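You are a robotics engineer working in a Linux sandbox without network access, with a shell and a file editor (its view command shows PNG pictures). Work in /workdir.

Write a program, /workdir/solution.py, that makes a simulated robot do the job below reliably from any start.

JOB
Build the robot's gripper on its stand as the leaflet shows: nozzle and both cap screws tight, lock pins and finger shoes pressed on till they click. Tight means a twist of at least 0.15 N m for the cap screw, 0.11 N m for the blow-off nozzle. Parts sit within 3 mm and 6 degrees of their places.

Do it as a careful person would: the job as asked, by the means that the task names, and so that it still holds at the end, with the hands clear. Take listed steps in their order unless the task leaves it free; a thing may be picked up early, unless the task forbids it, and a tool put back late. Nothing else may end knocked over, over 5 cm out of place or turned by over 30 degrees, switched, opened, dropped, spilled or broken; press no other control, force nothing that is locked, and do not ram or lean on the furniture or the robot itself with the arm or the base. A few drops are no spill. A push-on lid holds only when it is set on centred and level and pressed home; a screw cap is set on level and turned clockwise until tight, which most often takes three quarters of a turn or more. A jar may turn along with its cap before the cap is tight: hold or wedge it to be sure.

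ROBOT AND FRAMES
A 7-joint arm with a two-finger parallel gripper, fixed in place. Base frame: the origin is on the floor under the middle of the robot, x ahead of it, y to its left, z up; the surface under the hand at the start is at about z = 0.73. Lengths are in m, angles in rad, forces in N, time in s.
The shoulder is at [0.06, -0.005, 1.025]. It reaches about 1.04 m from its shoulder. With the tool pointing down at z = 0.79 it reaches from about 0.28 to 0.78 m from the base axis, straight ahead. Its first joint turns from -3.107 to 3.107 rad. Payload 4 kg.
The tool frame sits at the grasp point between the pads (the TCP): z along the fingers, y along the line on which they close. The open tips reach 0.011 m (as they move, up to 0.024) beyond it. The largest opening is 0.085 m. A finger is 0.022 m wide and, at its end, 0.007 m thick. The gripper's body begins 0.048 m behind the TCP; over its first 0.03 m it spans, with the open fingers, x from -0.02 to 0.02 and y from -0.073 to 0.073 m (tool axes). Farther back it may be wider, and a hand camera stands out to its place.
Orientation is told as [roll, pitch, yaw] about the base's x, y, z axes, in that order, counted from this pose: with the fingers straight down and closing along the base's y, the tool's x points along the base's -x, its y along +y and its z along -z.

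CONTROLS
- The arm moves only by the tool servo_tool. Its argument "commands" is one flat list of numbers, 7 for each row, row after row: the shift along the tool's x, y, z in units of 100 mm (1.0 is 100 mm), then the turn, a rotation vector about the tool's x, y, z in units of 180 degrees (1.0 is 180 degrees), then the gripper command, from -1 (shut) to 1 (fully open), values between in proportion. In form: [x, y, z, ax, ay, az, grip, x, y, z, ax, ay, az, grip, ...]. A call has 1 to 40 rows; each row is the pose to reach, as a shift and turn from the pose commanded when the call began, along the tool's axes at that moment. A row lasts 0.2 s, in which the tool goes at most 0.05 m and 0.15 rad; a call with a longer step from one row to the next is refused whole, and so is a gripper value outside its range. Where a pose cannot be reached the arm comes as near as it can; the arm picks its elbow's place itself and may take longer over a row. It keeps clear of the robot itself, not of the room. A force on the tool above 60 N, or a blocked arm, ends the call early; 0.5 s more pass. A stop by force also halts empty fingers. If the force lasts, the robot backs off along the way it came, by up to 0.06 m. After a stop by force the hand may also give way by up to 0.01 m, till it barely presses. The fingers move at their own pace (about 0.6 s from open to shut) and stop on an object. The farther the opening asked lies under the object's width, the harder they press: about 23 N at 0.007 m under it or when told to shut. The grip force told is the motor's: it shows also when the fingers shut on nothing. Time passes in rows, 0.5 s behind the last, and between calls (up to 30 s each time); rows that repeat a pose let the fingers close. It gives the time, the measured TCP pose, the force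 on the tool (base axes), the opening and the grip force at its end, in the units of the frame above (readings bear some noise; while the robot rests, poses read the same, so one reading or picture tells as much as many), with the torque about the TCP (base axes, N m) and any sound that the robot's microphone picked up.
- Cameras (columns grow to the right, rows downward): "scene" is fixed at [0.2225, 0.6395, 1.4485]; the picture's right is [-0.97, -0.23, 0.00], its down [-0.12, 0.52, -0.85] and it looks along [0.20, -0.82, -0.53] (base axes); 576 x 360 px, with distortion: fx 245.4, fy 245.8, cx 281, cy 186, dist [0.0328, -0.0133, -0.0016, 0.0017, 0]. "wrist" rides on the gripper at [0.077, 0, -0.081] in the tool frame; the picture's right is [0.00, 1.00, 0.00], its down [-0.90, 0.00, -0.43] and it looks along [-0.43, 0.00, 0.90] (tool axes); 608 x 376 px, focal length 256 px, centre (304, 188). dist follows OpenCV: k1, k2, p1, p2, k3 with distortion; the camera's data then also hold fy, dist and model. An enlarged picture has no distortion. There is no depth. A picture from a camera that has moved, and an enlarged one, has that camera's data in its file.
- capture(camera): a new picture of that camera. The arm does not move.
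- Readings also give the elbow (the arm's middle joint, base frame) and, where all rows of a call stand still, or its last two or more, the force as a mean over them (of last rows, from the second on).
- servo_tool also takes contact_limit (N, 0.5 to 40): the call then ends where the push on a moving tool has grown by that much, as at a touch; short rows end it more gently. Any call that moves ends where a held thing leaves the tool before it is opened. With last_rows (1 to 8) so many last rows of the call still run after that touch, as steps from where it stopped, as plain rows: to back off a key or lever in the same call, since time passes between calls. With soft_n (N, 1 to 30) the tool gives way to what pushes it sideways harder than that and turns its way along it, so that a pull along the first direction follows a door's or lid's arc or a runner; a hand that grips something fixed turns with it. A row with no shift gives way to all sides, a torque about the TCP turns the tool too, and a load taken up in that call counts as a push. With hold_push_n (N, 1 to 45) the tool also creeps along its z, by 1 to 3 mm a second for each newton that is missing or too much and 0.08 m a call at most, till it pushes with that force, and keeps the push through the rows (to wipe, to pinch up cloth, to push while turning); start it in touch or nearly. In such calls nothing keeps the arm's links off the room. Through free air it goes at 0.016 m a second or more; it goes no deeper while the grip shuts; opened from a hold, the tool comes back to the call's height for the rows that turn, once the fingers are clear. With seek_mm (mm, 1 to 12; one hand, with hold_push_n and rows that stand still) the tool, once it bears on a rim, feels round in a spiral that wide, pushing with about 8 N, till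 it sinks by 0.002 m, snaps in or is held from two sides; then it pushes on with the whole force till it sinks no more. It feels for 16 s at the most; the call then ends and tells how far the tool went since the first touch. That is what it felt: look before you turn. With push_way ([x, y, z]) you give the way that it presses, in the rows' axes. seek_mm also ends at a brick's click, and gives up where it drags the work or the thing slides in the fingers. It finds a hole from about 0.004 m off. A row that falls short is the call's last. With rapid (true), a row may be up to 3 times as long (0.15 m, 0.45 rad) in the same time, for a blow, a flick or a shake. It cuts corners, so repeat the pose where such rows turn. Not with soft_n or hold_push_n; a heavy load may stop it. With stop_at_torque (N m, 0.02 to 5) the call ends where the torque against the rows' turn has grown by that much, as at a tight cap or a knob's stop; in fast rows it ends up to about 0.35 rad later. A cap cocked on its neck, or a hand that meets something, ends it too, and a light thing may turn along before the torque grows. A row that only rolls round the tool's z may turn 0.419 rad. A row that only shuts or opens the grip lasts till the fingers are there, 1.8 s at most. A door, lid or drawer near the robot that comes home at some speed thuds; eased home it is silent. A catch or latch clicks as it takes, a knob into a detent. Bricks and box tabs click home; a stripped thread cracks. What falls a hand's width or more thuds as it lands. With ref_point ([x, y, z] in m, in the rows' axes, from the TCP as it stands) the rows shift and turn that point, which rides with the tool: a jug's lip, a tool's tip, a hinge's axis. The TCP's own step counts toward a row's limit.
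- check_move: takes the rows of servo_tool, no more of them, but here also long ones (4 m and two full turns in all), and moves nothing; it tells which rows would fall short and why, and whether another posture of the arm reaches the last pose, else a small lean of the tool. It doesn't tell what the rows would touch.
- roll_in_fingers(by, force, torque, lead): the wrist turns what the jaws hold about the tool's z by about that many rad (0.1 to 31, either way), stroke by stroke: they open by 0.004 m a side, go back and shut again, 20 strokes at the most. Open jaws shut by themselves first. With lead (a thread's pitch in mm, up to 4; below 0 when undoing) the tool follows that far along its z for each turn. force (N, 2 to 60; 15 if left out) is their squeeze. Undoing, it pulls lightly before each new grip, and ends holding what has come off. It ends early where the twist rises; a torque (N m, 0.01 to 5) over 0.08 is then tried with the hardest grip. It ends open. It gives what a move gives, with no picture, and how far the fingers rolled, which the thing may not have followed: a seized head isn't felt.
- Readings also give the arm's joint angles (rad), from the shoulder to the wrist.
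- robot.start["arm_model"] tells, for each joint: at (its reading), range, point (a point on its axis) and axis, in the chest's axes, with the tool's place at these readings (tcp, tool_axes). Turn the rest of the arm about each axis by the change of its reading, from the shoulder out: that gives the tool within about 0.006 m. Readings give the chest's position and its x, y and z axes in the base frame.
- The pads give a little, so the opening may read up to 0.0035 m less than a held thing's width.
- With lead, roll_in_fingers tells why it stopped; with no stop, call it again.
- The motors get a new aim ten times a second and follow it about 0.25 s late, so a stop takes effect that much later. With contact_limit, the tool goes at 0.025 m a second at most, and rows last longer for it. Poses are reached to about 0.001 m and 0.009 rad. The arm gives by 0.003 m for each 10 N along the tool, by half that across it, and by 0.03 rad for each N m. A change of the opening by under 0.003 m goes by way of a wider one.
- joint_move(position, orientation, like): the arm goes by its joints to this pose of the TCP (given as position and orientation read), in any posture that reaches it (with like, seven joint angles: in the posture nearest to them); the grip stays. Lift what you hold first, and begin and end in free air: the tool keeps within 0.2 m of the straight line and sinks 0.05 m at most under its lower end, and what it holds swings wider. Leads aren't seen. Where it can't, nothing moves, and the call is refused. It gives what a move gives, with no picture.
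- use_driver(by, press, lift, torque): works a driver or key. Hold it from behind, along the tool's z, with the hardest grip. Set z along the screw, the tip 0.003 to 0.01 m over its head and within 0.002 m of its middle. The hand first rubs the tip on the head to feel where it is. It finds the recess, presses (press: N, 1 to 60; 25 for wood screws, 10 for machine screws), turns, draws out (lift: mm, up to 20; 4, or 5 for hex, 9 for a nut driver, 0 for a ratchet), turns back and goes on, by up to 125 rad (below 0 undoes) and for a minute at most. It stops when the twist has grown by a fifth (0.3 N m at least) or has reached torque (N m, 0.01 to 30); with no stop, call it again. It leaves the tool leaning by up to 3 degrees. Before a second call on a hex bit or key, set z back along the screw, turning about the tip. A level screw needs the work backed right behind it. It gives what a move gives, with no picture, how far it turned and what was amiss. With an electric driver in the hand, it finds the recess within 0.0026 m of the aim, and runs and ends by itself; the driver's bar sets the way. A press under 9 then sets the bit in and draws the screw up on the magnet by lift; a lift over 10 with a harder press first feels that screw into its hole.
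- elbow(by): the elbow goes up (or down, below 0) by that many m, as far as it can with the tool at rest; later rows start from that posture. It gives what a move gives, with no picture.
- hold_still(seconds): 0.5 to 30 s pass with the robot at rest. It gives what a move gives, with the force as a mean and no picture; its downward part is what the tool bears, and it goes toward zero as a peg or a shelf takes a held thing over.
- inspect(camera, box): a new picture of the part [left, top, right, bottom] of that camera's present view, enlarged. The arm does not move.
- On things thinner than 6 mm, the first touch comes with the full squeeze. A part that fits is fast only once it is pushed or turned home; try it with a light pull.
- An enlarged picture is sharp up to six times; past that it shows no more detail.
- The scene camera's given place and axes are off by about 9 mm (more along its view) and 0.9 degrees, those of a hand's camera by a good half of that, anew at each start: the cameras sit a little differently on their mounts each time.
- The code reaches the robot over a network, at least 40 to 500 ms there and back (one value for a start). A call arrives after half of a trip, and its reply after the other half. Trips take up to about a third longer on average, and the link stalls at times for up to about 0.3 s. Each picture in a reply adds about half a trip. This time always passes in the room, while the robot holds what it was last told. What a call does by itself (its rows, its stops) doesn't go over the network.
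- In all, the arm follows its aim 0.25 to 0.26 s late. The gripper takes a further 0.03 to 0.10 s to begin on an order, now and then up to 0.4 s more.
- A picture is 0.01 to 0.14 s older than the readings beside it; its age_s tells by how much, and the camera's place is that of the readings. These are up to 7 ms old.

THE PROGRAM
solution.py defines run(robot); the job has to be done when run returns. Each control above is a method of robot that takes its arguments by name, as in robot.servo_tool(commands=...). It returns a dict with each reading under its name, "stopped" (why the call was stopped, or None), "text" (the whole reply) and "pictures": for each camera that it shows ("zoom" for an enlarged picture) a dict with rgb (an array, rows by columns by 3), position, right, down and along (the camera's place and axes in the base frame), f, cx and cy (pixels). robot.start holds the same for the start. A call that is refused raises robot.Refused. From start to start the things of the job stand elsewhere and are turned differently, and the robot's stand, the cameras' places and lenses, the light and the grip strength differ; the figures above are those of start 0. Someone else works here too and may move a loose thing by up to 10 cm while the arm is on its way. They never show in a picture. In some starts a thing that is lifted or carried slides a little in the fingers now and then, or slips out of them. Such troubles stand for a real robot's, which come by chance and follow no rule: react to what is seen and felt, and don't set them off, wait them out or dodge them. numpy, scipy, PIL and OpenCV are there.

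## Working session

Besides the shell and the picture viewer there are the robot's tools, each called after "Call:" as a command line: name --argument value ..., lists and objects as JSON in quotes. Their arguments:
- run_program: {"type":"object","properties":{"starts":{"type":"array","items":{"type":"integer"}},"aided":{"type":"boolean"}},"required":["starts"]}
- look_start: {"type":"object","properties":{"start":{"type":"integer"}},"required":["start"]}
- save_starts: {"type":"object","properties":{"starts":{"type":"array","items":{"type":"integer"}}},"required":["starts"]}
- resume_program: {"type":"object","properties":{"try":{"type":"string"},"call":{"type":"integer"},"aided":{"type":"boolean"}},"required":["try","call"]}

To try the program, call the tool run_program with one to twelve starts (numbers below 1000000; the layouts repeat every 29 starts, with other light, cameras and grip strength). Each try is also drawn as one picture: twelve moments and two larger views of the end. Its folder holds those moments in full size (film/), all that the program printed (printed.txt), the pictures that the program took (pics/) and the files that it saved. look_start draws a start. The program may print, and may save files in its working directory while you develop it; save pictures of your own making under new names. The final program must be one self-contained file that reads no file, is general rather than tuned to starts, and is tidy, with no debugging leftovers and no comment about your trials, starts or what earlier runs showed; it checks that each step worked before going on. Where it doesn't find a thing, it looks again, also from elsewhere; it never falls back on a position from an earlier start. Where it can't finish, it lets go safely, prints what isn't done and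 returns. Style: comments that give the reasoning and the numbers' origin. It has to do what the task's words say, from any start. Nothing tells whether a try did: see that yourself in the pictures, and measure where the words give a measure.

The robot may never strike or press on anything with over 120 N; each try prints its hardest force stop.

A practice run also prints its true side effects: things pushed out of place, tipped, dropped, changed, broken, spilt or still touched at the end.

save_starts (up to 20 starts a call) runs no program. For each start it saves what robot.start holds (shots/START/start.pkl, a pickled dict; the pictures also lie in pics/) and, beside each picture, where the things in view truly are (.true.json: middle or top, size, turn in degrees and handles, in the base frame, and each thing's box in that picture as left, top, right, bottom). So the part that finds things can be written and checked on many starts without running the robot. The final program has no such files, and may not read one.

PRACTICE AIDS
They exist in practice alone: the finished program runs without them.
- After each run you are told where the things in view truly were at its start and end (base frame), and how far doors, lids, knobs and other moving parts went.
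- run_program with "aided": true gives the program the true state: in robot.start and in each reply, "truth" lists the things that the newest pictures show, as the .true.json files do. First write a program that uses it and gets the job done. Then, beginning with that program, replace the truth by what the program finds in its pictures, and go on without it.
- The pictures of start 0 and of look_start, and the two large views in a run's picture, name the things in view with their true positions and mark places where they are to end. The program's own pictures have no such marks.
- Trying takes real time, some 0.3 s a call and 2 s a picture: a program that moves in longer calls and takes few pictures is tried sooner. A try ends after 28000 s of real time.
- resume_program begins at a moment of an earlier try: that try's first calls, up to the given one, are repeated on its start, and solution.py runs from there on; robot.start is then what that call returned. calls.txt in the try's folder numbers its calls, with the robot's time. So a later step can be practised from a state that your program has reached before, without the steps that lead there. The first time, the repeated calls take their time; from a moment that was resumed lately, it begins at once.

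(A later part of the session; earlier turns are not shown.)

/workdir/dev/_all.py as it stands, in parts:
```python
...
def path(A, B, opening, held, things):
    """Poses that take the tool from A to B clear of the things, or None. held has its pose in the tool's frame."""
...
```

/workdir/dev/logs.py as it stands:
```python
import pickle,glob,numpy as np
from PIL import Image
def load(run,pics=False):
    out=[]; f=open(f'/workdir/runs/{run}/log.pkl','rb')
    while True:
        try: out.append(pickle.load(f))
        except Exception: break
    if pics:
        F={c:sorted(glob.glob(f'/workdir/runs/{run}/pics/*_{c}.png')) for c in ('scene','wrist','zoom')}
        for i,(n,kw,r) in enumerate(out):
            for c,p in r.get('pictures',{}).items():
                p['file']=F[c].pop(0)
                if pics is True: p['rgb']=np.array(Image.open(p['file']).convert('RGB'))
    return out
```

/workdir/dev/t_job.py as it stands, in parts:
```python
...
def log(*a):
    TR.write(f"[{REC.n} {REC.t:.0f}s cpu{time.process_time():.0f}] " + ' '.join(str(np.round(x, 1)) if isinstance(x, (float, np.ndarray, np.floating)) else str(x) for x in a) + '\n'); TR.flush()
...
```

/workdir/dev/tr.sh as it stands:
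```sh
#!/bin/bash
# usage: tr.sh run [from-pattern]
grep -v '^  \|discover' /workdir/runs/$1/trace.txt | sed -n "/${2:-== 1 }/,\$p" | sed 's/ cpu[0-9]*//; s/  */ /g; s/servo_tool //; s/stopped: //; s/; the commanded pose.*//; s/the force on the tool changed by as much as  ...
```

```bash
cd /workdir; python3 - <<'E'
import re,glob,numpy as np
for f in sorted(glob.glob('runs/023*/trace.txt')):
    name=''
    for l in open(f):
        if 'measure' in l: name=' '.join(l.split('measure')[1].split('[')[0].split())
        if ' hold [' in l and 'err' in l:
            d=np.array(l.split('hold [')[1].split(']')[0].split(),float); e=np.array(l.split('err [')[1].split(']')[0].split(),float)
            if abs(d).max()>0 or np.linalg.norm(e)>2.8: print(f[9:-10],name,re.sub(' +',' ',l.strip()))
E
bash dev/tr.sh 023_start1 "== 9" 170 | head -40
```

```text
start0 adapter plate [115 266s cpu74] hold [0.4 0.1 3.2] 0.1deg err [0.9 0.3 0.4] dyaw -0.0 tilt 0/0
start0 cap screw [299 626s cpu111] hold [0.2 0.4 2.6] 2.2deg err [ 1. -1.4 -1.4] tilt 2/1
start0 finger [927 2125s cpu173] hold [-0.1 0.1 3.6] 1.9deg err [ 0.6 -0.5 -3.9] dyaw -0.2 tilt 2/0
start10 cap screw [105 233s cpu57] hold [-2.2 0. 1.3] 2.6deg err [-0.1 -1. -1.6] tilt 3/0
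start16 lock pin [125 299s cpu88] hold [0. 0. 0.] 0.0deg err [ -0.3 -0.3 -18. ] tilt 0/180
start16 dowel [195 435s cpu95] hold [ 2.6 -0.1 -0.6] 5.4deg err [-0.5 -0.7 -0.3] tilt 5/11
start2 finger [712 1729s cpu159] hold [-0.4 0. 2.5] 1.0deg err [-1. 1.2 -2.9] dyaw 0.0 tilt 1/0
start2 finger [761 1821s cpu163] hold [-2. 0.1 2.5] 0.3deg err [-0.4 -0.5 -2. ] dyaw 0.1 tilt 0/0
start20 finger [799 2063s cpu181] hold [ 0.2 -0.1 3.4] 2.4deg err [ 0.7 2.3 -3.1] dyaw 0.6 tilt 3/0
start20 finger [824 2114s cpu183] hold [-1.5 -0. 3.1] 0.8deg err [-1.4 0.3 -3.9] dyaw 0.5 tilt 1/0
start26 finger [674 1586s cpu110] hold [-1.7 -0.1 3.3] 0.3deg err [-0.9 -2.2 -3.7] dyaw 0.2 tilt 0/0
start6 cap screw [97 237s cpu82] hold [-2.4 0.1 2. ] 3.3deg err [-3.3 -1. -2.2] tilt 3/1
start6 finger [624 1556s cpu125] hold [-2.3 -0.1 3.4] 0.7deg err [-0.9 -2.1 -3.3] dyaw 0.4 tilt 1/0
[467 1255s] == 9 putting the key back
[469 1267s] . cl2 | row 12: touch
[470 1269s] press 2 None z 28.3 F [-0.3 0.3 3.3]
[472 1270s] tip [-1.3 -0.1 0.3] 0.6deg err [-1.8 0.1 -0.1] dyaw -0.1 tilt 1/0
[477 1282s] lowered [-0.1 -0.8 -0.2] F [-0.5 0.1 4. ]
[483 1293s] measure hex key [-209. -57. 86.] b0.00 err [ 4.6 -7.2 7. ] dyaw -11.4 tilt 0/6
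[483 1293s] measure hex key [-208. -58. 90.] b0.00 err [ 3.8 -8. 11. ] dyaw -10.1 tilt 0/6
[483 1293s] measure hex key [-221. -65. 79.] b0.81 err [-3.3 4.8 -0.2] dyaw -0.4 tilt 8/6
[483 1293s] measure hex key [-216. -64. 90.] b0.39 err [-2.2 -0.2 10.9] dyaw 0.9 tilt 6/6
[483 1293s] plan 15/8 w18 o30/30 c0.3/0.7 at[ 0. -12.]
[490 1311s] pick True width 18.1
[492 1318s] . cl2 | row 12: touch
[493 1320s] press 2 None z 27.6 F [ 0.9 -0.7 2.9]
[495 1321s] tip [ 1.7 -13.4 -0.2] 6.7deg err [-2. 6.2 -0.5] dyaw -0.5 tilt 7/2
[496 1328s] . {} | out of reach, approached as far as the arm can: row 24 (row 24: joint 4 at its end (1 is at the shoulder); short by 0.028 m and 0.0 rad) 
[498 1332s] . {} | out of reach, approached as far as the arm can: row 7 (row 7: joint 4 at its end (1 is at the shoulder); short by 0.005 m and 0.0 rad) 
[500 1336s] . {} | out of reach, approached as far as the arm can: row 7 (row 7: joint 4 at its end (1 is at the shoulder); short by 0.007 m and 0.0 rad) 
[501 1338s] !! TROUBLE <run_path>.Trouble: the arm did not get there (it fell short)
[502 1340s] . cl20 | out of reach, approached as far as the arm can: row 6 (row 6: joint 4 at its end (1 is at the shoulder); short by 0.004 m and 0.0 rad) 
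[504 1351s] . cl2 | row 15: touch
[505 1353s] press 2 None z 26.5 F [-0.4 -0.4 2.8]
[507 1354s] tip [ 1. 13.3 0.1] 6.6deg err [1.1 1.5 0.1] dyaw -0.2 tilt 7/7
[512 1366s] . cl7 | row 8: touch
[513 1368s] press 5 None z 27.6 F [ 0.3 -0.1 4.7]
[514 1385s] . seek | went: [-0.0035, -0.0026, -0.0059] 
[514 1385s] press 10 None z 21.8 F [ 1.2 -0.8 6.9]
[515 1387s] press 10 None z 21.4 F [2.1 0.5 9. ]
[515 1387s] lowered [-1.9 -2.1 4.4] F [2.1 0.5 9. ]
[517 1392s] == 9 putting the key back
[521 1398s] measure hex key [-218. -59. 78.] b0.00 err [26.9 3.1 41.8] dyaw 14.2 tilt 0/57
[521 1398s] measure hex key [-219. -59. 78.] b0.00 err [26.6 3.4 41.8] dyaw 11.7 tilt 0/57
[569 1483s] !! TROUBLE <run_path>.Trouble: the hex key is not to be seen
[571 1491s] == 9 putting the key back
[621 1576s] !! TROUBLE <run_path>.Trouble: the hex key is not to be seen
[623 1584s] == 9 putting the key back
[671 1665s] !! TROUBLE <run_path>.Trouble: the hex key is not to be seen
[673 1673s] == 9 putting the key back
[723 1758s] !! TROUBLE <run_path>.Trouble: the hex key is not to be seen
[725 1766s] == 9 putting the key back
[773 1848s] !! TROUBLE <run_path>.Trouble: the hex key is not to be seen
```

```bash
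cd /workdir; bash dev/tr.sh 023_start0 "== 5" 150 | head -24; echo ...; bash dev/tr.sh 023_start0 "== 14" 150 | head -32; echo; bash dev/tr.sh 023_start4 "== 8" 150 | sed -n '9,48p'
```

```text
[190 408s] == 5 mounting the body
[194 414s] measure gripper body [232. -27. 25.] b0.80 err [ 0.3 -0.5 -2. ] dyaw -0.5 tilt 0/0
[194 414s] measure gripper body [232. -27. 27.] b0.71 err [ 0.1 -0.8 0.1] dyaw -0.4 tilt 0/0
[194 414s] plan 0/0 w44 o56/56 c0.2/0.2 at[ 0. -6.]
[196 420s] pick False width 56.2
[200 426s] measure gripper body [231. -30. 26.] b0.00 err [-49.1 65.8 -0.6] dyaw -1.8 tilt 0/0
[200 426s] measure gripper body [230. -29. 27.] b0.00 err [-48.9 66.8 0. ] dyaw -2.0 tilt 0/0
[210 442s] measure gripper body [297. 20. 25.] b0.80 err [ 0.2 0.2 -1.6] dyaw 0.4 tilt 0/0
[210 442s] measure gripper body [297. 20. 27.] b0.70 err [ 0. -0.3 0. ] dyaw 0.4 tilt 0/0
[210 442s] plan 0/0 w44 o56/56 c0.1/0.2 at[ 0. -6.]
[217 455s] pick True width 44.2
[218 458s] . {} | row 7: the held thing left the tool
[218 458s] !! TROUBLE <run_path>.Trouble: the gripper body has left the fingers
[220 461s] == 5 mounting the body
[224 467s] measure adapter plate [16. 1. 46.] b0.80 err [ 0.6 0.1 -0.6] dyaw -0.3 tilt 0/0
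[224 467s] sits adapter plate True
[234 482s] measure gripper body [307. 20. 25.] b0.79 err [ 0.9 0.2 -1.8] dyaw -0.5 tilt 0/0
[234 482s] measure gripper body [307. 20. 27.] b0.69 err [ 0.8 -0. 0. ] dyaw -0.4 tilt 0/0
[234 482s] plan 0/0 w44 o56/56 c0.2/0.3 at[ 0. -6.]
[243 498s] pick True width 43.9
[246 510s] hold [0. 0. 0.] 0.0deg err [ 1.7 -0.1 -0.1] dyaw 0.6 tilt 0/0
[249 517s] lowered [ 0. 0.3 -0.3] F [-0.8 0.4 -0.4]
[255 528s] measure gripper body [ 1. -10. 80.] b0.79 err [ 1.4 -0.5 -1. ] dyaw 0.5 tilt 0/0
[255 528s] sits gripper body True
...
[820 1924s] == 14 mounting the left finger
[824 1930s] measure finger [291. 79. 28.] b0.81 err [ 1. -0.2 -0.4] dyaw -0.3 tilt 0/0
[824 1930s] measure finger [291. 79. 28.] b0.79 err [ 1. -0.3 0. ] dyaw -0.2 tilt 0/0
[824 1930s] plan 0/0 w24 o36/36 c0.7/0.2 at[-7. -8.]
[832 1946s] pick True width 24.1
[833 1949s] . {} | row 7: the held thing left the tool
[833 1949s] !! TROUBLE <run_path>.Trouble: the finger has left the fingers
[835 1952s] == 14 mounting the left finger
[839 1959s] measure gripper body [ 1. -10. 80.] b0.77 err [ 2.1 -0.5 -0.6] dyaw 0.0 tilt 0/0
[839 1959s] sits gripper body True
[849 1974s] measure finger [217. 62. 18.] b0.84 err [ 1.1 -0.2 -1.1] dyaw -30.3 tilt 90/90
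[849 1974s] measure finger [217. 62. 19.] b0.77 err [ 1. -0.3 -0. ] dyaw -61.8 tilt 90/90
[853 1980s] measure finger [218. 62. 18.] b0.84 err [ 1. -0.5 -0.9] dyaw -86.6 tilt 90/90
[853 1980s] measure finger [218. 62. 19.] b0.80 err [ 0.9 -0.5 -0. ] dyaw -84.6 tilt 90/90
[853 1980s] plan 0/0 w24 o36/36 c0.4/0.4 at[ 0. -3.]>45/45 w24 o36/36 c1.5/1.2 at[ 7. -3.]>0/0 w12 o24/24 c0.0/0.0 at[ 0. -8.]
[861 1996s] pick True width 23.9
[863 2002s] hold [0. 0. 0.] 0.0deg err [ 0.2 -0.4 -0.1] dyaw -53.9 tilt 90/90
[866 2007s] . cl7 | row 6: touch
[866 2007s] lowered [ 0.5 -0.1 0.1] F [-0.1 0.6 0. ]
[872 2017s] measure finger [ 220. -109. 18.] b0.85 err [ 0.9 -0.7 -0.9] dyaw -28.5 tilt 90/90
[872 2017s] measure finger [ 220. -109. 19.] b0.80 err [ 0.8 -1.1 0. ] dyaw 4.6 tilt 90/90
[872 2017s] plan 45/45 w24 o36/36 c1.5/1.2 at[ 7. -3.]>0/0 w12 o24/24 c0.0/0.0 at[ 0. -8.]
[879 2032s] pick True width 23.7
[883 2044s] hold [0. 0. 0.] 0.0deg err [ 0.9 0.1 -1.1] dyaw 0.0 tilt 0/0
[886 2048s] lowered [ 0.8 0.5 -1.3] F [0.9 0.7 2.8]
[894 2065s] measure finger [ 380. -230. 28.] b0.85 err [ 0. -0.4 -0.2] dyaw 0.3 tilt 0/0
[894 2065s] measure finger [ 380. -230. 28.] b0.82 err [ 0. -0.4 -0. ] dyaw 0.3 tilt 0/0
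[894 2065s] plan 0/0 w12 o24/24 c0.0/0.0 at[ 0. -8.]
[901 2077s] pick True width 12.1
[903 2084s] hold [0. 0. 0.] 0.0deg err [1.1 0.4 0.3] dyaw -0.2 tilt 0/0
[907 2090s] lowered [-0.1 0.3 0.1] F [-0.8 -0.5 4. ]
[913 2099s] measure finger [-32. 0. 128.] b0.85 err [ 1.1 -0.6 -0.5] dyaw -0.1 tilt 0/0

[265 539s] measure cap screw [66. 0. 64.] b0.95 err [-0.7 -0.6 0.1] tilt 0/0
[269 545s] measure hex key [230. 133. 65.] b0.67 err [-0.9 -0.5 -0.9] dyaw 0.0 tilt 0/0
[269 545s] measure hex key [230. 133. 65.] b0.67 err [-0.9 -0.5 -0.9] dyaw -0.0 tilt 0/0
[269 545s] plan 8/8 w72 o84/84 c0.0/0.0 at[ 0. -12.]
[277 560s] pick True width 71.8
[278 563s] . {} | heard: thud | row 14: the held thing left the tool
[278 563s] !! TROUBLE <run_path>.Trouble: the hex key has left the fingers
[280 567s] == 8 tightening the screws
[282 576s] . cl3 | row 13: touch
[283 577s] press 4 None z 101.4 F [-1. -0.8 3.6]
[284 579s] tap cap screw 4 rise 0.0 top 77.2
[290 588s] measure cap screw [-66. -0. 64.] b0.92 err [-1. -0.7 0.1] tilt 0/0
[294 602s] . cl3 | row 12: touch
[295 604s] press 4 None z 101.5 F [-1.4 0. 2.8]
[296 606s] tap cap screw 4 rise 0.1 top 77.3
[300 612s] measure cap screw [66. 0. 64.] b0.96 err [-0.8 -0.9 0.2] tilt 0/0
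[311 629s] measure hex key [ 7. 106. 12.] b0.66 err [-1. -0.1 0.4] dyaw 0.0 tilt 88/87
[311 629s] measure hex key [ 7. 106. 12.] b0.69 err [-1. 0. -0.4] dyaw 0.2 tilt 87/87
[315 635s] measure hex key [ 7. 106. 14.] b0.66 err [-1. -0.5 1.5] dyaw -0.0 tilt 88/87
[315 635s] measure hex key [ 7. 106. 12.] b0.66 err [-1.1 -0.3 -0. ] dyaw 0.1 tilt 87/87
[315 635s] plan NONE
[315 635s] rescue 5/8 w6 o18/18 c0.0/1.0 at[-0. -6.]
[323 666s] pick True width 6.2
[328 678s] lowered [-1. 0.9 -2.8] F [ 0.2 -1.1 2.5]
[334 687s] measure hex key [ 379. -152. 9.] b0.67 err [-1.6 -0.5 -0.3] dyaw 0.2 tilt 90/90
[334 687s] measure hex key [ 379. -152. 9.] b0.68 err [-1.6 -0.5 0.5] dyaw 0.2 tilt 90/90
[334 687s] plan NONE
[334 687s] rescue 0/0 w6 o15/18 c0.0/0.3 at[-1. -6.]
[342 708s] pick True width 5.9
[347 716s] lowered [-0.3 -0.3 -0.3] F [-0.6 0.3 5.1]
[353 726s] measure hex key [ 380. -151. 8.] b0.69 err [-1. 0.1 -0.5] dyaw 0.4 tilt 90/90
[353 726s] measure hex key [ 381. -151. 9.] b0.70 err [-1. 0.1 -0. ] dyaw 0.5 tilt 90/90
[353 726s] plan NONE
[353 726s] rescue 0/0 w6 o18/18 c0.0/0.2 at[ 0. -6.]
[361 747s] pick True width 5.9
[365 753s] lowered [ 1. 0.2 -1.1] F [-0.8 1. 3. ]
[371 762s] measure hex key [ 380. -149. 8.] b0.67 err [-0.8 -0.8 -0.8] dyaw -0.3 tilt 90/90
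[371 762s] measure hex key [ 380. -149. 9.] b0.68 err [-0.9 -0.8 0. ] dyaw -0.3 tilt 90/90
[371 762s] plan NONE
[371 762s] rescue 20/20 w20 o29/32 c0.0/0.1 at[ 0. -6.]
```

```bash
cd /workdir; cat > /tmp/a2.py <<'E'
import sys,json,glob; sys.path.insert(0,'dev')
from p1 import *
import matplotlib; matplotlib.use('Agg')
import matplotlib.pyplot as plt
E
python3 -c "import matplotlib" 2>&1; python3 - <<'E'
import sys,json,glob,numpy as np; sys.path.insert(0,'/workdir/dev')
import logs
P=[];C={}
for s in range(29):
    T={}
    for f in glob.glob(f'/workdir/shots/{s}/pics/*.true.json'):
        j=json.load(open(f)); j=j if isinstance(j,list) else j.get('things',j)
        for x in j: T[(x['name'],tuple(x['centre']))]=x
    for run in glob.glob(f'/workdir/runs/*_start{s}/log.pkl'):
        if run[14:17] in('016','023','020'):
            for n,kw,r in logs.load(run.split('/')[-2])[:62]:
                for x in r.get('truth',[]): T[(x['name'],tuple(x['centre']))]=x
    nz=[x for x in T.values() if 'nozzle' in x['name']][0]; a=np.radians(nz['yaw']); R=np.array([[np.cos(a),-np.sin(a)],[np.sin(a),np.cos(a)]])
    o=np.array(nz['centre'][:2])*1000-R@(-174,37)
    for x in T.values():
        p=R.T@(np.array(x['centre'][:2])*1000-o); r=np.hypot(x['centre'][0]*1000-60,x['centre'][1]*1000)
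        if x['name'].split()[-1] in 'plate body dowel sensor finger screw pin shoe nozzle key'.split(): P.append((*p,r))
        else: C.setdefault(x['name'],set()).add((s,*p.round().astype(int).tolist(),int(r)))
P=np.array(P); print(P.min(0),P.max(0),np.hypot(P[:,0],P[:,1]).max()); print(P[np.argsort(-P[:,1])[:8]].round()); print(P[np.argsort(-P[:,2])[:5]].round())
for k,v in C.items(): print(k,len(v),sorted(v)[:7])
E
```

```text
Traceback (most recent call last):
  File "<string>", line 1, in <module>
    import matplotlib
ModuleNotFoundError: No module named 'matplotlib'
[-414.         -265.          314.01433088] [488.         287.         956.53175588] 494.80198059425754
[[ 347.  287.  957.]
 [ 308.  276.  908.]
 [ 286.  263.  869.]
 [ 302.  229.  884.]
 [ 302.  218.  801.]
 [-284.  213.  802.]
 [-262.  171.  774.]
 [  85.  170.  750.]]
[[347. 287. 957.]
 [308. 276. 908.]
 [302. 229. 884.]
 [414. 122. 884.]
 [360. 139. 875.]]
leaflet 21 [(0, -7, 259, 815), (1, 90, 315, 872), (2, 4, 300, 860), (3, 21, 325, 884), (4, 48, 337, 894), (6, 70, 295, 851), (7, -25, 315, 873)]
tablet computer 21 [(0, -450, 284, 950), (1, -450, 284, 975), (2, -450, 284, 1001), (3, -450, 284, 928), (4, -450, 284, 1001), (6, -450, 284, 975), (7, -450, 284, 975)]
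calculator 2 [(2, 455, 279, 909), (3, 455, 279, 978)]
two-way radio 1 [(2, 535, 399, 1051)]
```

```bash
cd /workdir; wc -l src/*; ls dev; cat src/0_head.py src/a_geometry.py src/b_arm.py
```

```text
     9 src/0_head.py
    62 src/a_geometry.py
   150 src/b_arm.py
   253 src/c_shapes.py
   450 src/d_vision.py
   302 src/e_plan.py
   445 src/f_hand.py
   248 src/g_job.py
  1919 total
_all.py
base.py
build.py
c1.py
cal.pkl
cal0.py
col.npy
common.py
d0.npy
e1.py
e2.py
k0.py
k1.py
logs.py
m1.py
m2.py
m3.py
m4.py
meas.py
mock.py
mont.py
o.py
off.py
p1.py
p2.py
p3.py
p4.py
prof.py
q1.py
q2.py
q3.py
record.py
show.py
stats.py
t_job.py
t_k1.py
t_k2.py
t_survey.py
tile.py
tr.sh
u1.py
u2.py
v1.py
v10.py
v2.py
v3.py
v4.py
v5.py
v6.py
v7.py
v8.py
v9.py
"""Builds the gripper on its stand as the leaflet shows."""
import functools
import itertools

import cv2
import numpy as np
from scipy.sparse.csgraph import dijkstra
from scipy.spatial.transform import Rotation

# ---------------------------------------------------------------- geometry
# All lengths are in mm and all poses are 4 x 4 matrices; only Arm and View speak in metres.

PI = np.pi
UP = np.array([0.0, 0.0, 1.0])


def unit(v):
    return v / np.maximum(np.linalg.norm(v, axis=-1, keepdims=True), 1e-9)


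def shift(x=0.0, y=0.0, z=0.0):
    T = np.eye(4)
    T[:3, 3] = x, y, z
    return T


def turn(x=0.0, y=0.0, z=0.0):
    """The pose turned by the rotation vector (x, y, z)."""
    T = np.eye(4)
    T[:3, :3] = cv2.Rodrigues(np.array([x, y, z], float))[0]
    return T


def frame(x, z, origin):
    """The pose with this z axis and with its x axis as near to x as can be."""
    T = shift(*origin)
    T[:3, 2] = unit(np.asarray(z, float))
    T[:3, 1] = unit(np.cross(T[:3, 2], x))
    T[:3, 0] = np.cross(T[:3, 1], T[:3, 2])
    return T


def inv(T):
    U = np.eye(4)
    U[:3, :3] = T[:3, :3].T
    U[:3, 3] = -U[:3, :3] @ T[:3, 3]
    return U


def carry(T, points):
    return np.asarray(points, float) @ T[:3, :3].T + T[:3, 3]


def rotation_vector(T):
    return Rotation.from_matrix(T[:3, :3]).as_rotvec()


def angle_between(a, b):
    return float(np.arccos(np.clip(unit(a) @ unit(b), -1, 1)))


def gap(A, B):
    """Distance and angle from one pose to another."""
    D = inv(A) @ B
    return float(np.linalg.norm(D[:3, 3])), float(np.arccos(np.clip((np.trace(D[:3, :3]) - 1) / 2, -1, 1)))


def heading(T):
    return np.arctan2(T[1, 0], T[0, 0])


# ---------------------------------------------------------------- the arm

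SHOULDER = np.array([60.0, 0.0, 1025.0])
UPPER_ARM, FOREARM, WRIST_TO_TCP = 421.0, 314.0, 310.0      # between the axes of arm_model
FINGERS_DOWN = np.diag([-1.0, 1.0, -1.0])                   # the tool at orientation [0, 0, 0]
WIDEST = 85.0
BENCH = 730.0


class Trouble(Exception):
    """A step did not work; the text says what was seen or felt."""


def joints_for(T):
    """Joint angles for tool poses with the elbow straight up; NaN where there are none.

    The limits are narrower than the joints' own, so that the arm is never stretched,
    never has a straight wrist and has room left for corrections.
    """
    w = T[..., :3, 3] - WRIST_TO_TCP * T[..., :3, 2] - SHOULDER
    outward = (w[..., :2] * unit(T[..., :2, 3] - SHOULDER[:2])).sum(-1)
    q1 = np.arctan2(w[..., 1], w[..., 0])
    q4 = np.arccos(np.clip(((w * w).sum(-1) - UPPER_ARM ** 2 - FOREARM ** 2) / (2 * UPPER_ARM * FOREARM), -1, 1))
    q2 = (np.arctan2(np.hypot(w[..., 0], w[..., 1]), w[..., 2])
          - np.arctan2(FOREARM * np.sin(q4), UPPER_ARM + FOREARM * np.cos(q4)))
    c1, s1, c, s = np.cos(q1), np.sin(q1), np.cos(q2 + q4), np.sin(q2 + q4)
    forearm = np.moveaxis(np.array([[c * c1, c * s1, -s], [-s1, c1, 0 * s], [s * c1, s * s1, c]]), (0, 1), (-2, -1))
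    M = forearm @ T[..., :3, :3]
    q5, q6 = -np.arctan2(M[..., 1, 2], M[..., 0, 2]), np.arccos(np.clip(M[..., 2, 2], -1, 1))
    q7 = np.arctan2(M[..., 2, 1], M[..., 2, 0])
    within = (outward > 240) & (0.3 < q4) & (q4 < 2.35) & (abs(q5) < 2) & (0.25 < q6) & (q6 < 1.9) & (abs(q7) < 2.75)
    return np.where(within[..., None], np.stack([q1, q2, 0 * q1, q4, q5, q6, q7], -1), np.nan)


def strain(T):
    """How awkward tool poses are for the arm; infinite where they are out of reach."""
    _, q2, _, q4, _, q6, q7 = np.moveaxis(joints_for(T), -1, 0)
    near_limits = np.maximum(0.1 - q2, 0) + np.maximum(0.6 - q4, 0) + np.maximum(0.55 - q6, 0)
    return np.nan_to_num(2 * near_limits + 0.1 * q7 ** 2, nan=np.inf)


def pose_for(q):
    T = shift(*SHOULDER) @ turn(z=q[0]) @ turn(y=q[1]) @ shift(z=UPPER_ARM) @ turn(y=q[3])
    T = T @ shift(z=FOREARM) @ turn(z=-q[4]) @ turn(y=q[5]) @ turn(z=PI - q[6])
    return T @ shift(z=WRIST_TO_TCP)


def straight(A, B, step=45.0):
    """Poses on the straight line from A (left out) to B, each within a row's limits."""
    D = inv(A) @ B
    v = rotation_vector(D)
    n = max(1, int(np.ceil(max(np.linalg.norm(D[:3, 3]) / step, np.linalg.norm(v) / 0.14))))
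    return [A @ shift(*D[:3, 3] * k / n) @ turn(*v * k / n) for k in range(1, n + 1)]


def swing(A, B):
    """Poses from A (left out) to B with all joints turning evenly, so none meets a limit."""
    a, b = joints_for(A), joints_for(B)
    if np.isnan(a + b).any():
        return straight(A, B)
    distance, angle = gap(A, B)
    n = max(0, int(distance / 48) - 1, int(angle / 0.145) - 1)
    while True:
        share = np.cumsum([0.5] + [1.0] * n + [0.6, 0.25, 0.05])     # an abrupt stop makes the arm sway
        poses = [pose_for(a + (b - a) * s / share[-1]) for s in share]
        steps = np.array([gap(P, Q) for P, Q in zip([A] + poses, poses)])
        excess = (steps / (48.0, 0.145)).max()
        if excess <= 1:
            return poses
        n = max(n + 1, int(n * excess))


class Arm:
    """The robot's controls in mm and poses. `pose` is measured, `aim` is commanded."""

    def __init__(self, robot):
        self.robot, self.bias, self.clicks = robot, np.zeros(3), 0
        self.read(robot.start)
        self.aim = self.pose
        self.opening = WIDEST

    def read(self, reply):
        self.pose = shift(*np.array(reply["position"]) * 1000 + self.bias)
        self.pose[:3, :3] = Rotation.from_euler("xyz", reply["orientation"]).as_matrix() @ FINGERS_DOWN
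        self.joints = np.array(reply["joint angles"])
        self.width = reply["gripper_width"] * 1000
        self.force = np.array(reply["contact_force"])
        self.stopped = reply["stopped"] or ""
        self.clicks += any(line.startswith("heard") and ("snap" in line or "click" in line)
                           for line in reply["text"].splitlines())

    def rebase(self, offset):
        """Shifts the frame in which the poses are told."""
        self.bias, self.pose, self.aim = self.bias + offset, shift(*offset) @ self.pose, shift(*offset) @ self.aim

    def control(self, name, **arguments):
        """Runs a control that moves the tool in a way of its own."""
        self.read(getattr(self.robot, name)(**arguments))
        self.aim = self.pose

    def follow(self, poses, opening=None, **options):
        """Goes through the poses; tells whether it came to the last one without a stop."""
        self.opening = self.opening if opening is None else float(np.clip(opening, 0, WIDEST))
        grip = 2 * self.opening / WIDEST - 1
        for first in range(0, len(poses), 40):
            chunk, back = poses[first:first + 40], inv(self.aim)
            rows = [[*(back @ T)[:3, 3] / 100, *rotation_vector(back @ T) / PI, grip] for T in chunk]
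            self.read(self.robot.servo_tool(commands=[float(x) for x in np.ravel(rows)], **options))
            distance, angle = gap(self.pose, chunk[-1])
            if self.stopped or distance > 4 or angle > 0.04:
                self.aim = self.pose
                return False
            self.aim = chunk[-1]
        return True

    def move(self, T, opening=None, step=45.0, rest=0, **options):
        return self.follow(straight(self.aim, T, step) + [T] * rest, opening, **options)

    def settle(self, T, **options):
        """Goes to T and corrects what the readings show to be off; aims are rounded to 1 mm."""
        for _ in range(3):
            if not self.move(T, rest=2, **options) and self.stopped:
                return False
            distance, angle = gap(self.pose, T)
            if distance < 1.0 and angle < 0.009:
                return True
            self.aim = self.pose
        return distance < 2.5 and angle < 0.02

    def press(self, way, force, poses, **options):
        """Pushes this way with a force, through these poses or for so many rows."""
        poses = [self.aim] * poses if isinstance(poses, int) else poses
        self.follow(poses, hold_push_n=force, push_way=(way @ self.aim[:3, :3]).tolist(), **options)
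        self.aim = self.pose

    def raise_elbow(self, allowed):
        """The elbow drifts sideways over time, and reach is planned with it up. Tells whether it had to move."""
        drifted = abs(self.joints[2] * np.sin(self.joints[1])) > allowed
        if drifted:
            self.control("elbow", by=0.1)
        return drifted

    def unfold(self, T):
        """Goes to T by the joints, into the posture that joints_for describes."""
        angles = Rotation.from_matrix(T[:3, :3] @ FINGERS_DOWN).as_euler("xyz")
        self.control("joint_move", position=((T[:3, 3] - self.bias) / 1000).tolist(),
                     orientation=angles.tolist(), like=joints_for(T).tolist())
        self.aim = T
```

```bash
cd /workdir; cat src/c_shapes.py
```

```text
# ---------------------------------------------------------------- the things

# Materials. Steel shows as BRIGHT where it faces up, as DIM on a standing rod, as SHEEN on a
# lying one, and else as MIRROR, which may look like anything round it.
(MAT, SLATE, CREAM, PAPER, BLACK, BRIGHT, MIRROR, DIM, SHEEN, HOLE, BLUE, RED, ORANGE, YELLOW, BRASS, GREEN,
 STEEL, HAND) = range(18)
VAGUE = (MIRROR, DIM, SHEEN)


def box(x0, x1, y0, y1, z0, z1, material):
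    return (x0 + x1) / 2, (y0 + y1) / 2, abs(x1 - x0) / 2, abs(y1 - y0) / 2, z0, z1, 0, material


def rod(x, y, radius, z0, z1, material):
    return x, y, radius, radius, z0, z1, 1, material


def bevelled(solid, size):
    """Solids that together have the outline of this one with its edges cut."""
    x, y, hx, hy, z0, z1, is_round, material = solid
    widths = [(hx, hy)] if is_round else [(hx, hy - size), (hx - size, hy)]
    return ([(x, y, a, b, z0 + size, z1 - size, is_round, material) for a, b in widths]
            + [(x, y, hx - size, hy - size, z0, z1, is_round, material)])


class Shape:
    """A rigid thing made of boxes and upright rods, with round marks (holes) on its faces."""

    def __init__(self, name, solids, marks=()):
        self.name = name
        self.solids = np.array(solids, float)
        self.marks = np.array(marks, float).reshape(-1, 5)              # x, y, z, radius, material
        x, y, hx, hy, z0, z1 = self.solids[:, :6].T
        self.low, self.high = np.c_[x - hx, y - hy, z0], np.c_[x + hx, y + hy, z1]
        self.round = self.solids[:, 6] > 0
        self.middle = (self.low.min(0) + self.high.max(0)) / 2
        self.radius = np.linalg.norm(self.high.max(0) - self.middle)
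        self.spins = bool(self.round.all() and not self.solids[:, :2].any())

    @staticmethod
    def rim(solid, spacing):
        """Points round a solid's outline, and the outline's direction at each."""
        x, y, hx, hy, _, _, is_round = solid[:7]
        if is_round:
            a = np.linspace(0, 2 * PI, max(12, int(2 * PI * hx / spacing)), endpoint=False)
            return np.c_[x + hx * np.cos(a), y + hx * np.sin(a)], np.c_[-np.sin(a), np.cos(a)]
        corners = np.array([x, y]) + np.array([[-1, -1], [1, -1], [1, 1], [-1, 1], [-1, -1]]) * (hx, hy)
        sides = [np.linspace(a, b, max(2, int(np.linalg.norm(b - a) / spacing)), endpoint=False)
                 for a, b in zip(corners, corners[1:])]
        return np.vstack(sides), np.vstack([unit(s[1] - s[0]) + 0 * s for s in sides])

    def corners(self):
        rims = [(self.rim(solid, 1e3)[0], z) for solid in self.solids for z in solid[4:6]]
        return np.vstack([np.c_[rim, np.full(len(rim), z)] for rim, z in rims])

    def skin(self):
        """Points on the surface, so dense that no finger fits between them."""
        return self.surface(float(np.clip(self.radius / 25, 2.5, 12)))

    def surface(self, spacing):
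        points = []
        for solid in self.solids:
            x, y, hx, hy, z0, z1, is_round = solid[:7]
            rim = self.rim(solid, spacing)[0]
            cap = np.mgrid[-hx:hx:1.6 * spacing, -hy:hy:1.6 * spacing].reshape(2, -1).T
            cap = (cap[np.hypot(*cap.T) < hx] if is_round else cap) + (x, y)
            layers = [(rim, z) for z in np.linspace(z0, z1, 2 + int((z1 - z0) / (1.6 * spacing)))]
            points += [np.c_[p, np.full(len(p), z)] for p, z in layers + [(cap, z0), (cap, z1)]]
        points = np.vstack(points)
        return points[self.distance(points) > -0.01]

    def edges(self):
        """Points and directions along the edges that are the same from every side."""
        spacing = float(np.clip(self.radius / 14, 1.0, 5))
        points, ways = [], []
        circles = [rod(x, y, r, z, z, material) for x, y, z, r, material in self.marks]
        for solid in [*self.solids, *circles]:
            rim, way = self.rim(solid, spacing)
            corner = np.zeros(len(rim), bool) if solid[6] else (way != np.roll(way, 1, 0)).any(1)
            for z in {solid[4], solid[5]}:
                points.append(np.c_[rim, np.full(len(rim), z)][~corner])
                ways.append(np.c_[way, np.zeros(len(way))][~corner])
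            for z in np.arange(solid[4] + spacing, solid[5] - spacing / 2, spacing):
                points.append(np.c_[rim, np.full(len(rim), z)][corner])
                ways.append(np.tile(UP, (corner.sum(), 1)))
        return np.vstack(points), np.vstack(ways)

    def flanks(self, eye):
        """Points and directions along the two sides of each rod as it is seen from eye."""
        points = [np.zeros((0, 3))]
        for x, y, r, _, z0, z1 in self.solids[self.round, :6]:
            towards = np.arctan2(eye[1] - y, eye[0] - x)
            spread = np.arccos(min(1.0, r / (np.hypot(eye[0] - x, eye[1] - y) + 1e-9)))
            z = np.arange(z0 + 1, z1 - 0.5, float(np.clip(self.radius / 14, 1.0, 5)))
            points += [np.c_[np.tile((x + r * np.cos(a), y + r * np.sin(a)), (len(z), 1)), z]
                       for a in (towards - spread, towards + spread)]
        points = np.vstack(points)
        return points, np.tile(UP, (len(points), 1))

    def distance(self, points, solids=slice(None)):
        """How far each point lies outside the shape, or some of its solids (below 0: inside)."""
        low, high, is_round = self.low[solids], self.high[solids], self.round[solids]
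        offset, half = points[:, None] - (low + high) / 2, (high - low) / 2
        out = np.abs(offset) - half
        if is_round.any():
            out[:, is_round, 0] = np.hypot(*offset[:, is_round, :2].T).T - half[is_round, 0]
            out[:, is_round, 1] = -1e3
        return (np.sqrt((np.maximum(out, 0) ** 2).sum(2)) + np.minimum(out.max(2), 0)).min(1)

    def nearest(self, points, enough):
        """The least distance of the points, up to enough. Boxes round both sort out what is far."""
        solids = np.ones(len(self.solids), bool)
        for _ in range(2):
            low, high = self.low[solids].min(0) - enough, self.high[solids].max(0) + enough
            points = points[((points > low) & (points < high)).all(1)]
            if not len(points):
                return enough
            solids = ((self.low < points.max(0) + enough) & (self.high > points.min(0) - enough)).all(1)
            if not solids.any():
                return enough
        return min(enough, self.distance(points, solids).min())

    def hit(self, eye, rays, up):
        """For unit rays from eye: the length to the first hit (inf for none) and the material there."""
        rays = np.where(np.abs(rays) < 1e-9, 1e-9, rays)
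        a, b = (self.low - eye) / rays[:, None], (self.high - eye) / rays[:, None]
        enter, leave = np.minimum(a, b), np.maximum(a, b)
        if self.round.any():
            offset, flat = eye[:2] - self.solids[self.round, :2], (rays[:, :2] ** 2).sum(1)[:, None]
            half = -(rays[:, :2] @ offset.T) / flat
            square = half ** 2 - ((offset ** 2).sum(1) - self.solids[self.round, 2] ** 2) / flat
            root = np.where(square > 0, np.sqrt(np.abs(square)), -1.0)
            enter[:, self.round, :2], leave[:, self.round, :2] = (half - root)[..., None], (half + root)[..., None]
        length = enter.max(2)
        length[(length > leave.min(2)) | (length < 0)] = np.inf
        each, first = np.arange(len(rays)), length.argmin(1)
        length, face = length[each, first], enter[each, first].argmax(1)
        points = eye + rays * np.minimum(length, 1e4)[:, None]
        rise = -np.sign(rays[each, face]) * up[face]
        curved = self.round[first] & (face < 2)
        rise[curved] = unit(points[curved, :2] - self.solids[first[curved], :2]) @ up[:2]
        material = self.solids[first, 7].astype(int)
        material = np.select([material != STEEL, rise > 0.9, ~curved], [material, BRIGHT, MIRROR],
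                             DIM if abs(up[2]) > 0.8 else SHEEN)
        for x, y, z, r, paint in self.marks:
            material[(np.hypot(points[:, 0] - x, points[:, 1] - y) < r) & (np.abs(points[:, 2] - z) < 0.1)] = paint
        return length, material


def both(make):
    """The solids that make(side) gives for the left and for the right side."""
    return make(-1) + make(1)


# Sizes as measured in close pictures. Each origin lies in the middle of the foot; x runs along
# the stand towards the nozzle. The stand's origin lies under its flange, the plate's in its big hole.
STAND = Shape("stand",
              [box(-89, 119, -54, 54, 0, 10, SLATE), rod(0, 0, 40, 10, 40, STEEL), rod(0, 0, 9.6, 40, 50, STEEL),
               rod(-24, 0, 3, 40, 48, STEEL), box(-18, 48, -51.5, -42, 10, 10.1, MIRROR)]         # the last is lettering
              + both(lambda s: [rod(x, 18 * s, 7, 10, 40, STEEL) for x in (-68, 97.5)]),
              [(35 * np.cos(a), 35 * np.sin(a), 40, 2.6, HOLE) for a in np.radians([60, 90, 120, 240, 270, 300])]
              + both(lambda s: [(x, 45 * s, 10, 4.2, HOLE) for x in (-80.5, 110)]))
# The tray's holes for each kind of part: their places, their radius and how deep the part sinks in.
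TRAY_HOLES = {"lock pin": ([(-66, 0), (-22, 0)], 4.1, 18), "jaw sensor": ([(22, 0), (66, 0)], 7.1, 14),
              "dowel": ([(-66, -48), (-22, -48)], 6.1, 10), "cap screw": ([(22, -48), (66, -48)], 4.5, 11),
              "nozzle": ([(66, 48)], 5.5, 11)}
TRAY = Shape("tray", [box(-97.2, 97.2, -77.8, 77.8, 0, 28, CREAM)],
             [(x, y, 28, r, HOLE) for holes, r, _ in TRAY_HOLES.values() for x, y in holes]
             + both(lambda s: [(x, 70.2 * s, 28, 3.6, HOLE) for x in (-90.2, 90.2)]))
HOLDER = Shape("key holder", [box(-28, 28, -22, 22, 0, 34, CREAM)],
               [(0, 0, 34, 4.6, HOLE)] + both(lambda s: [(x, 14.5 * s, 34, 3.4, HOLE) for x in (-20, 20)]))
LEAFLET = Shape("leaflet", [box(-210, 210, 0, 12, 0, 297, PAPER)])
KEY = Shape("hex key", [rod(0, 0, 3.2, 0, 84, STEEL), rod(0, 0, 5.2, 84, 94, GREEN), rod(0, 0, 6.6, 94, 104, GREEN),
                        *bevelled(box(-36, 36, -9, 9, 104, 124, GREEN), 3)])
PLATE = Shape("adapter plate", [box(-80.5, 112.5, -27, 27, 0, 14, BLUE)],
              [(0, 0, 14, 10.5, HOLE), (0, 0, 0, 10.5, HOLE), (-24, 0, 14, 3.7, HOLE), (97.5, 0, 14, 5.4, HOLE)]
              + both(lambda s: [(38 * s, -11, 14, 5.6, HOLE), (66 * s, 0, 14, 4, HOLE)]))
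BODY = Shape("gripper body",
             [box(-52, 52, -22, 22, 0, 39, STEEL), box(-14, 14, -9, 9, 39, 40.5, BLACK)]
             + both(lambda s: [box(52 * s, 78 * s, -13.5, 13.5, 0, 8, STEEL), rod(21 * s, 0, 3, 46, 53, STEEL),
                               box(14 * s, 52 * s, -15.5, 15.5, 39, 46, BLACK),
                               box(14 * s, 52 * s, 12.5, 15.5, 46, 50, BLACK),
                               box(14 * s, 52 * s, -15.5, -12.5, 46, 50, BLACK),
                               box(13 * s, 35 * s, -44, -22, 8, 26, BLACK)]),
             both(lambda s: [(66 * s, 0, 8, 4.6, HOLE), (42 * s, 0, 46, 3.8, HOLE)]))
FINGER = Shape("finger", [box(-19, 19, -12, 12, 0, 12, STEEL), box(-19, -7, -12, 12, 12, 44, STEEL),
                          box(-17, -9, -8, 8, 44, 56, STEEL)], [(9, 0, 12, 4, HOLE)])
DOWEL = Shape("dowel", bevelled(rod(0, 0, 5, 0, 26, STEEL), 1), [(0, 0, z, 5, DIM) for z in (1, 25)])
SCREW = Shape("cap screw", [rod(0, 0, 3.7, 0, 18, BLACK), rod(0, 0, 6.5, 18, 26, BLACK)])
NOZZLE = Shape("nozzle", [rod(0, 0, 4.7, 0, 11, BRASS), *bevelled(rod(0, 0, 10, 11, 65, BRASS), 1.2)]
               + [rod(0, 0, 5.4 - 0.9 * k, 65 + 4.5 * k, 69.5 + 4.5 * k, BRASS) for k in range(4)])
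SENSOR = Shape("jaw sensor", [rod(0, 0, 5.7, 0, 14, MIRROR), rod(0, 0, 8.6, 14, 17, MIRROR),
                              *bevelled(rod(0, 0, 7, 17, 43, YELLOW), 1.2)])
PIN = Shape("lock pin", [rod(0, 0, 3, 0, 18, STEEL), *bevelled(rod(0, 0, 8, 18, 35, RED), 1.2)])
SHOE = Shape("finger shoe", bevelled(box(-8, 8, -12, 12, 0, 19, ORANGE), 1))


class Thing:
    def __init__(self, shape, pose):
        self.shape, self.pose, self.belief = shape, pose, 1.0

    @property
    def upright(self):
        return self.pose[2, 2] > 0.95

    @property
    def middle(self):
        return carry(self.pose, self.shape.middle)

    def skin(self):
        return carry(self.pose, self.shape.skin)

    def distance(self, points):
        return self.shape.distance(carry(inv(self.pose), points))


def cast(things, eye, rays):
    """What unit rays from eye meet first: the length, the material and the thing's index (-1: none)."""
    length, material, owner = np.full(len(rays), np.inf), np.full(len(rays), MAT), np.full(len(rays), -1)
    for index, thing in enumerate(things):
        offset = thing.middle - eye
        near = np.flatnonzero(offset @ offset - (rays @ offset) ** 2 < thing.shape.radius ** 2)
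        if len(near):
            R = thing.pose[:3, :3]
            hit, paint = thing.shape.hit((eye - thing.pose[:3, 3]) @ R, rays[near] @ R, R[2])
            first = hit < length[near]
            length[near[first]], material[near[first]], owner[near[first]] = hit[first], paint[first], index
    return length, material, owner


def tip_reach(opening):
    """How far the finger tips lie beyond the TCP: they swing on links 57.5 mm long."""
    return np.sqrt(57.5 ** 2 - (opening / 2 - 5.7) ** 2) - 33.0


@functools.lru_cache(None)
def hand_shape(narrow, wide):
    """The room that the hand takes, in the tool's frame, at any opening from narrow to wide."""
    inner, outer, tip = narrow / 2, wide / 2, tip_reach(narrow)
    return Shape("hand", both(lambda s: [
        box(-11, 11, s * inner, s * (outer + 7.5), tip - 40, tip, HAND),                 # pad
        box(-11, 11, s * inner, s * (outer + 13.5), tip - 40, tip - 4, HAND),            # its bracket
        box(-13.5, 13.5, s * (inner + 3), s * (outer + 19), tip - 50, tip - 20, HAND),
        box(-13.5, 13.5, s * (inner + 3), s * (outer + 32), tip - 60, tip - 34, HAND),   # knuckle
        box(-20, 20, s * inner, s * (outer + 20), tip - 80, tip - 42, HAND)])            # inner link
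        + [box(-20, 20, -73, 73, -110, -48, HAND), box(-56, -30, -20, 20, -130, -70, HAND),       # body
           box(30, 100, -15, 15, -125, -75, HAND), box(30, 82, -47, 47, -170, -132, HAND),        # camera
           rod(0, 0, 43, -260, -66, HAND), rod(0, 0, 52, -360, -260, HAND)])                      # wrist
```

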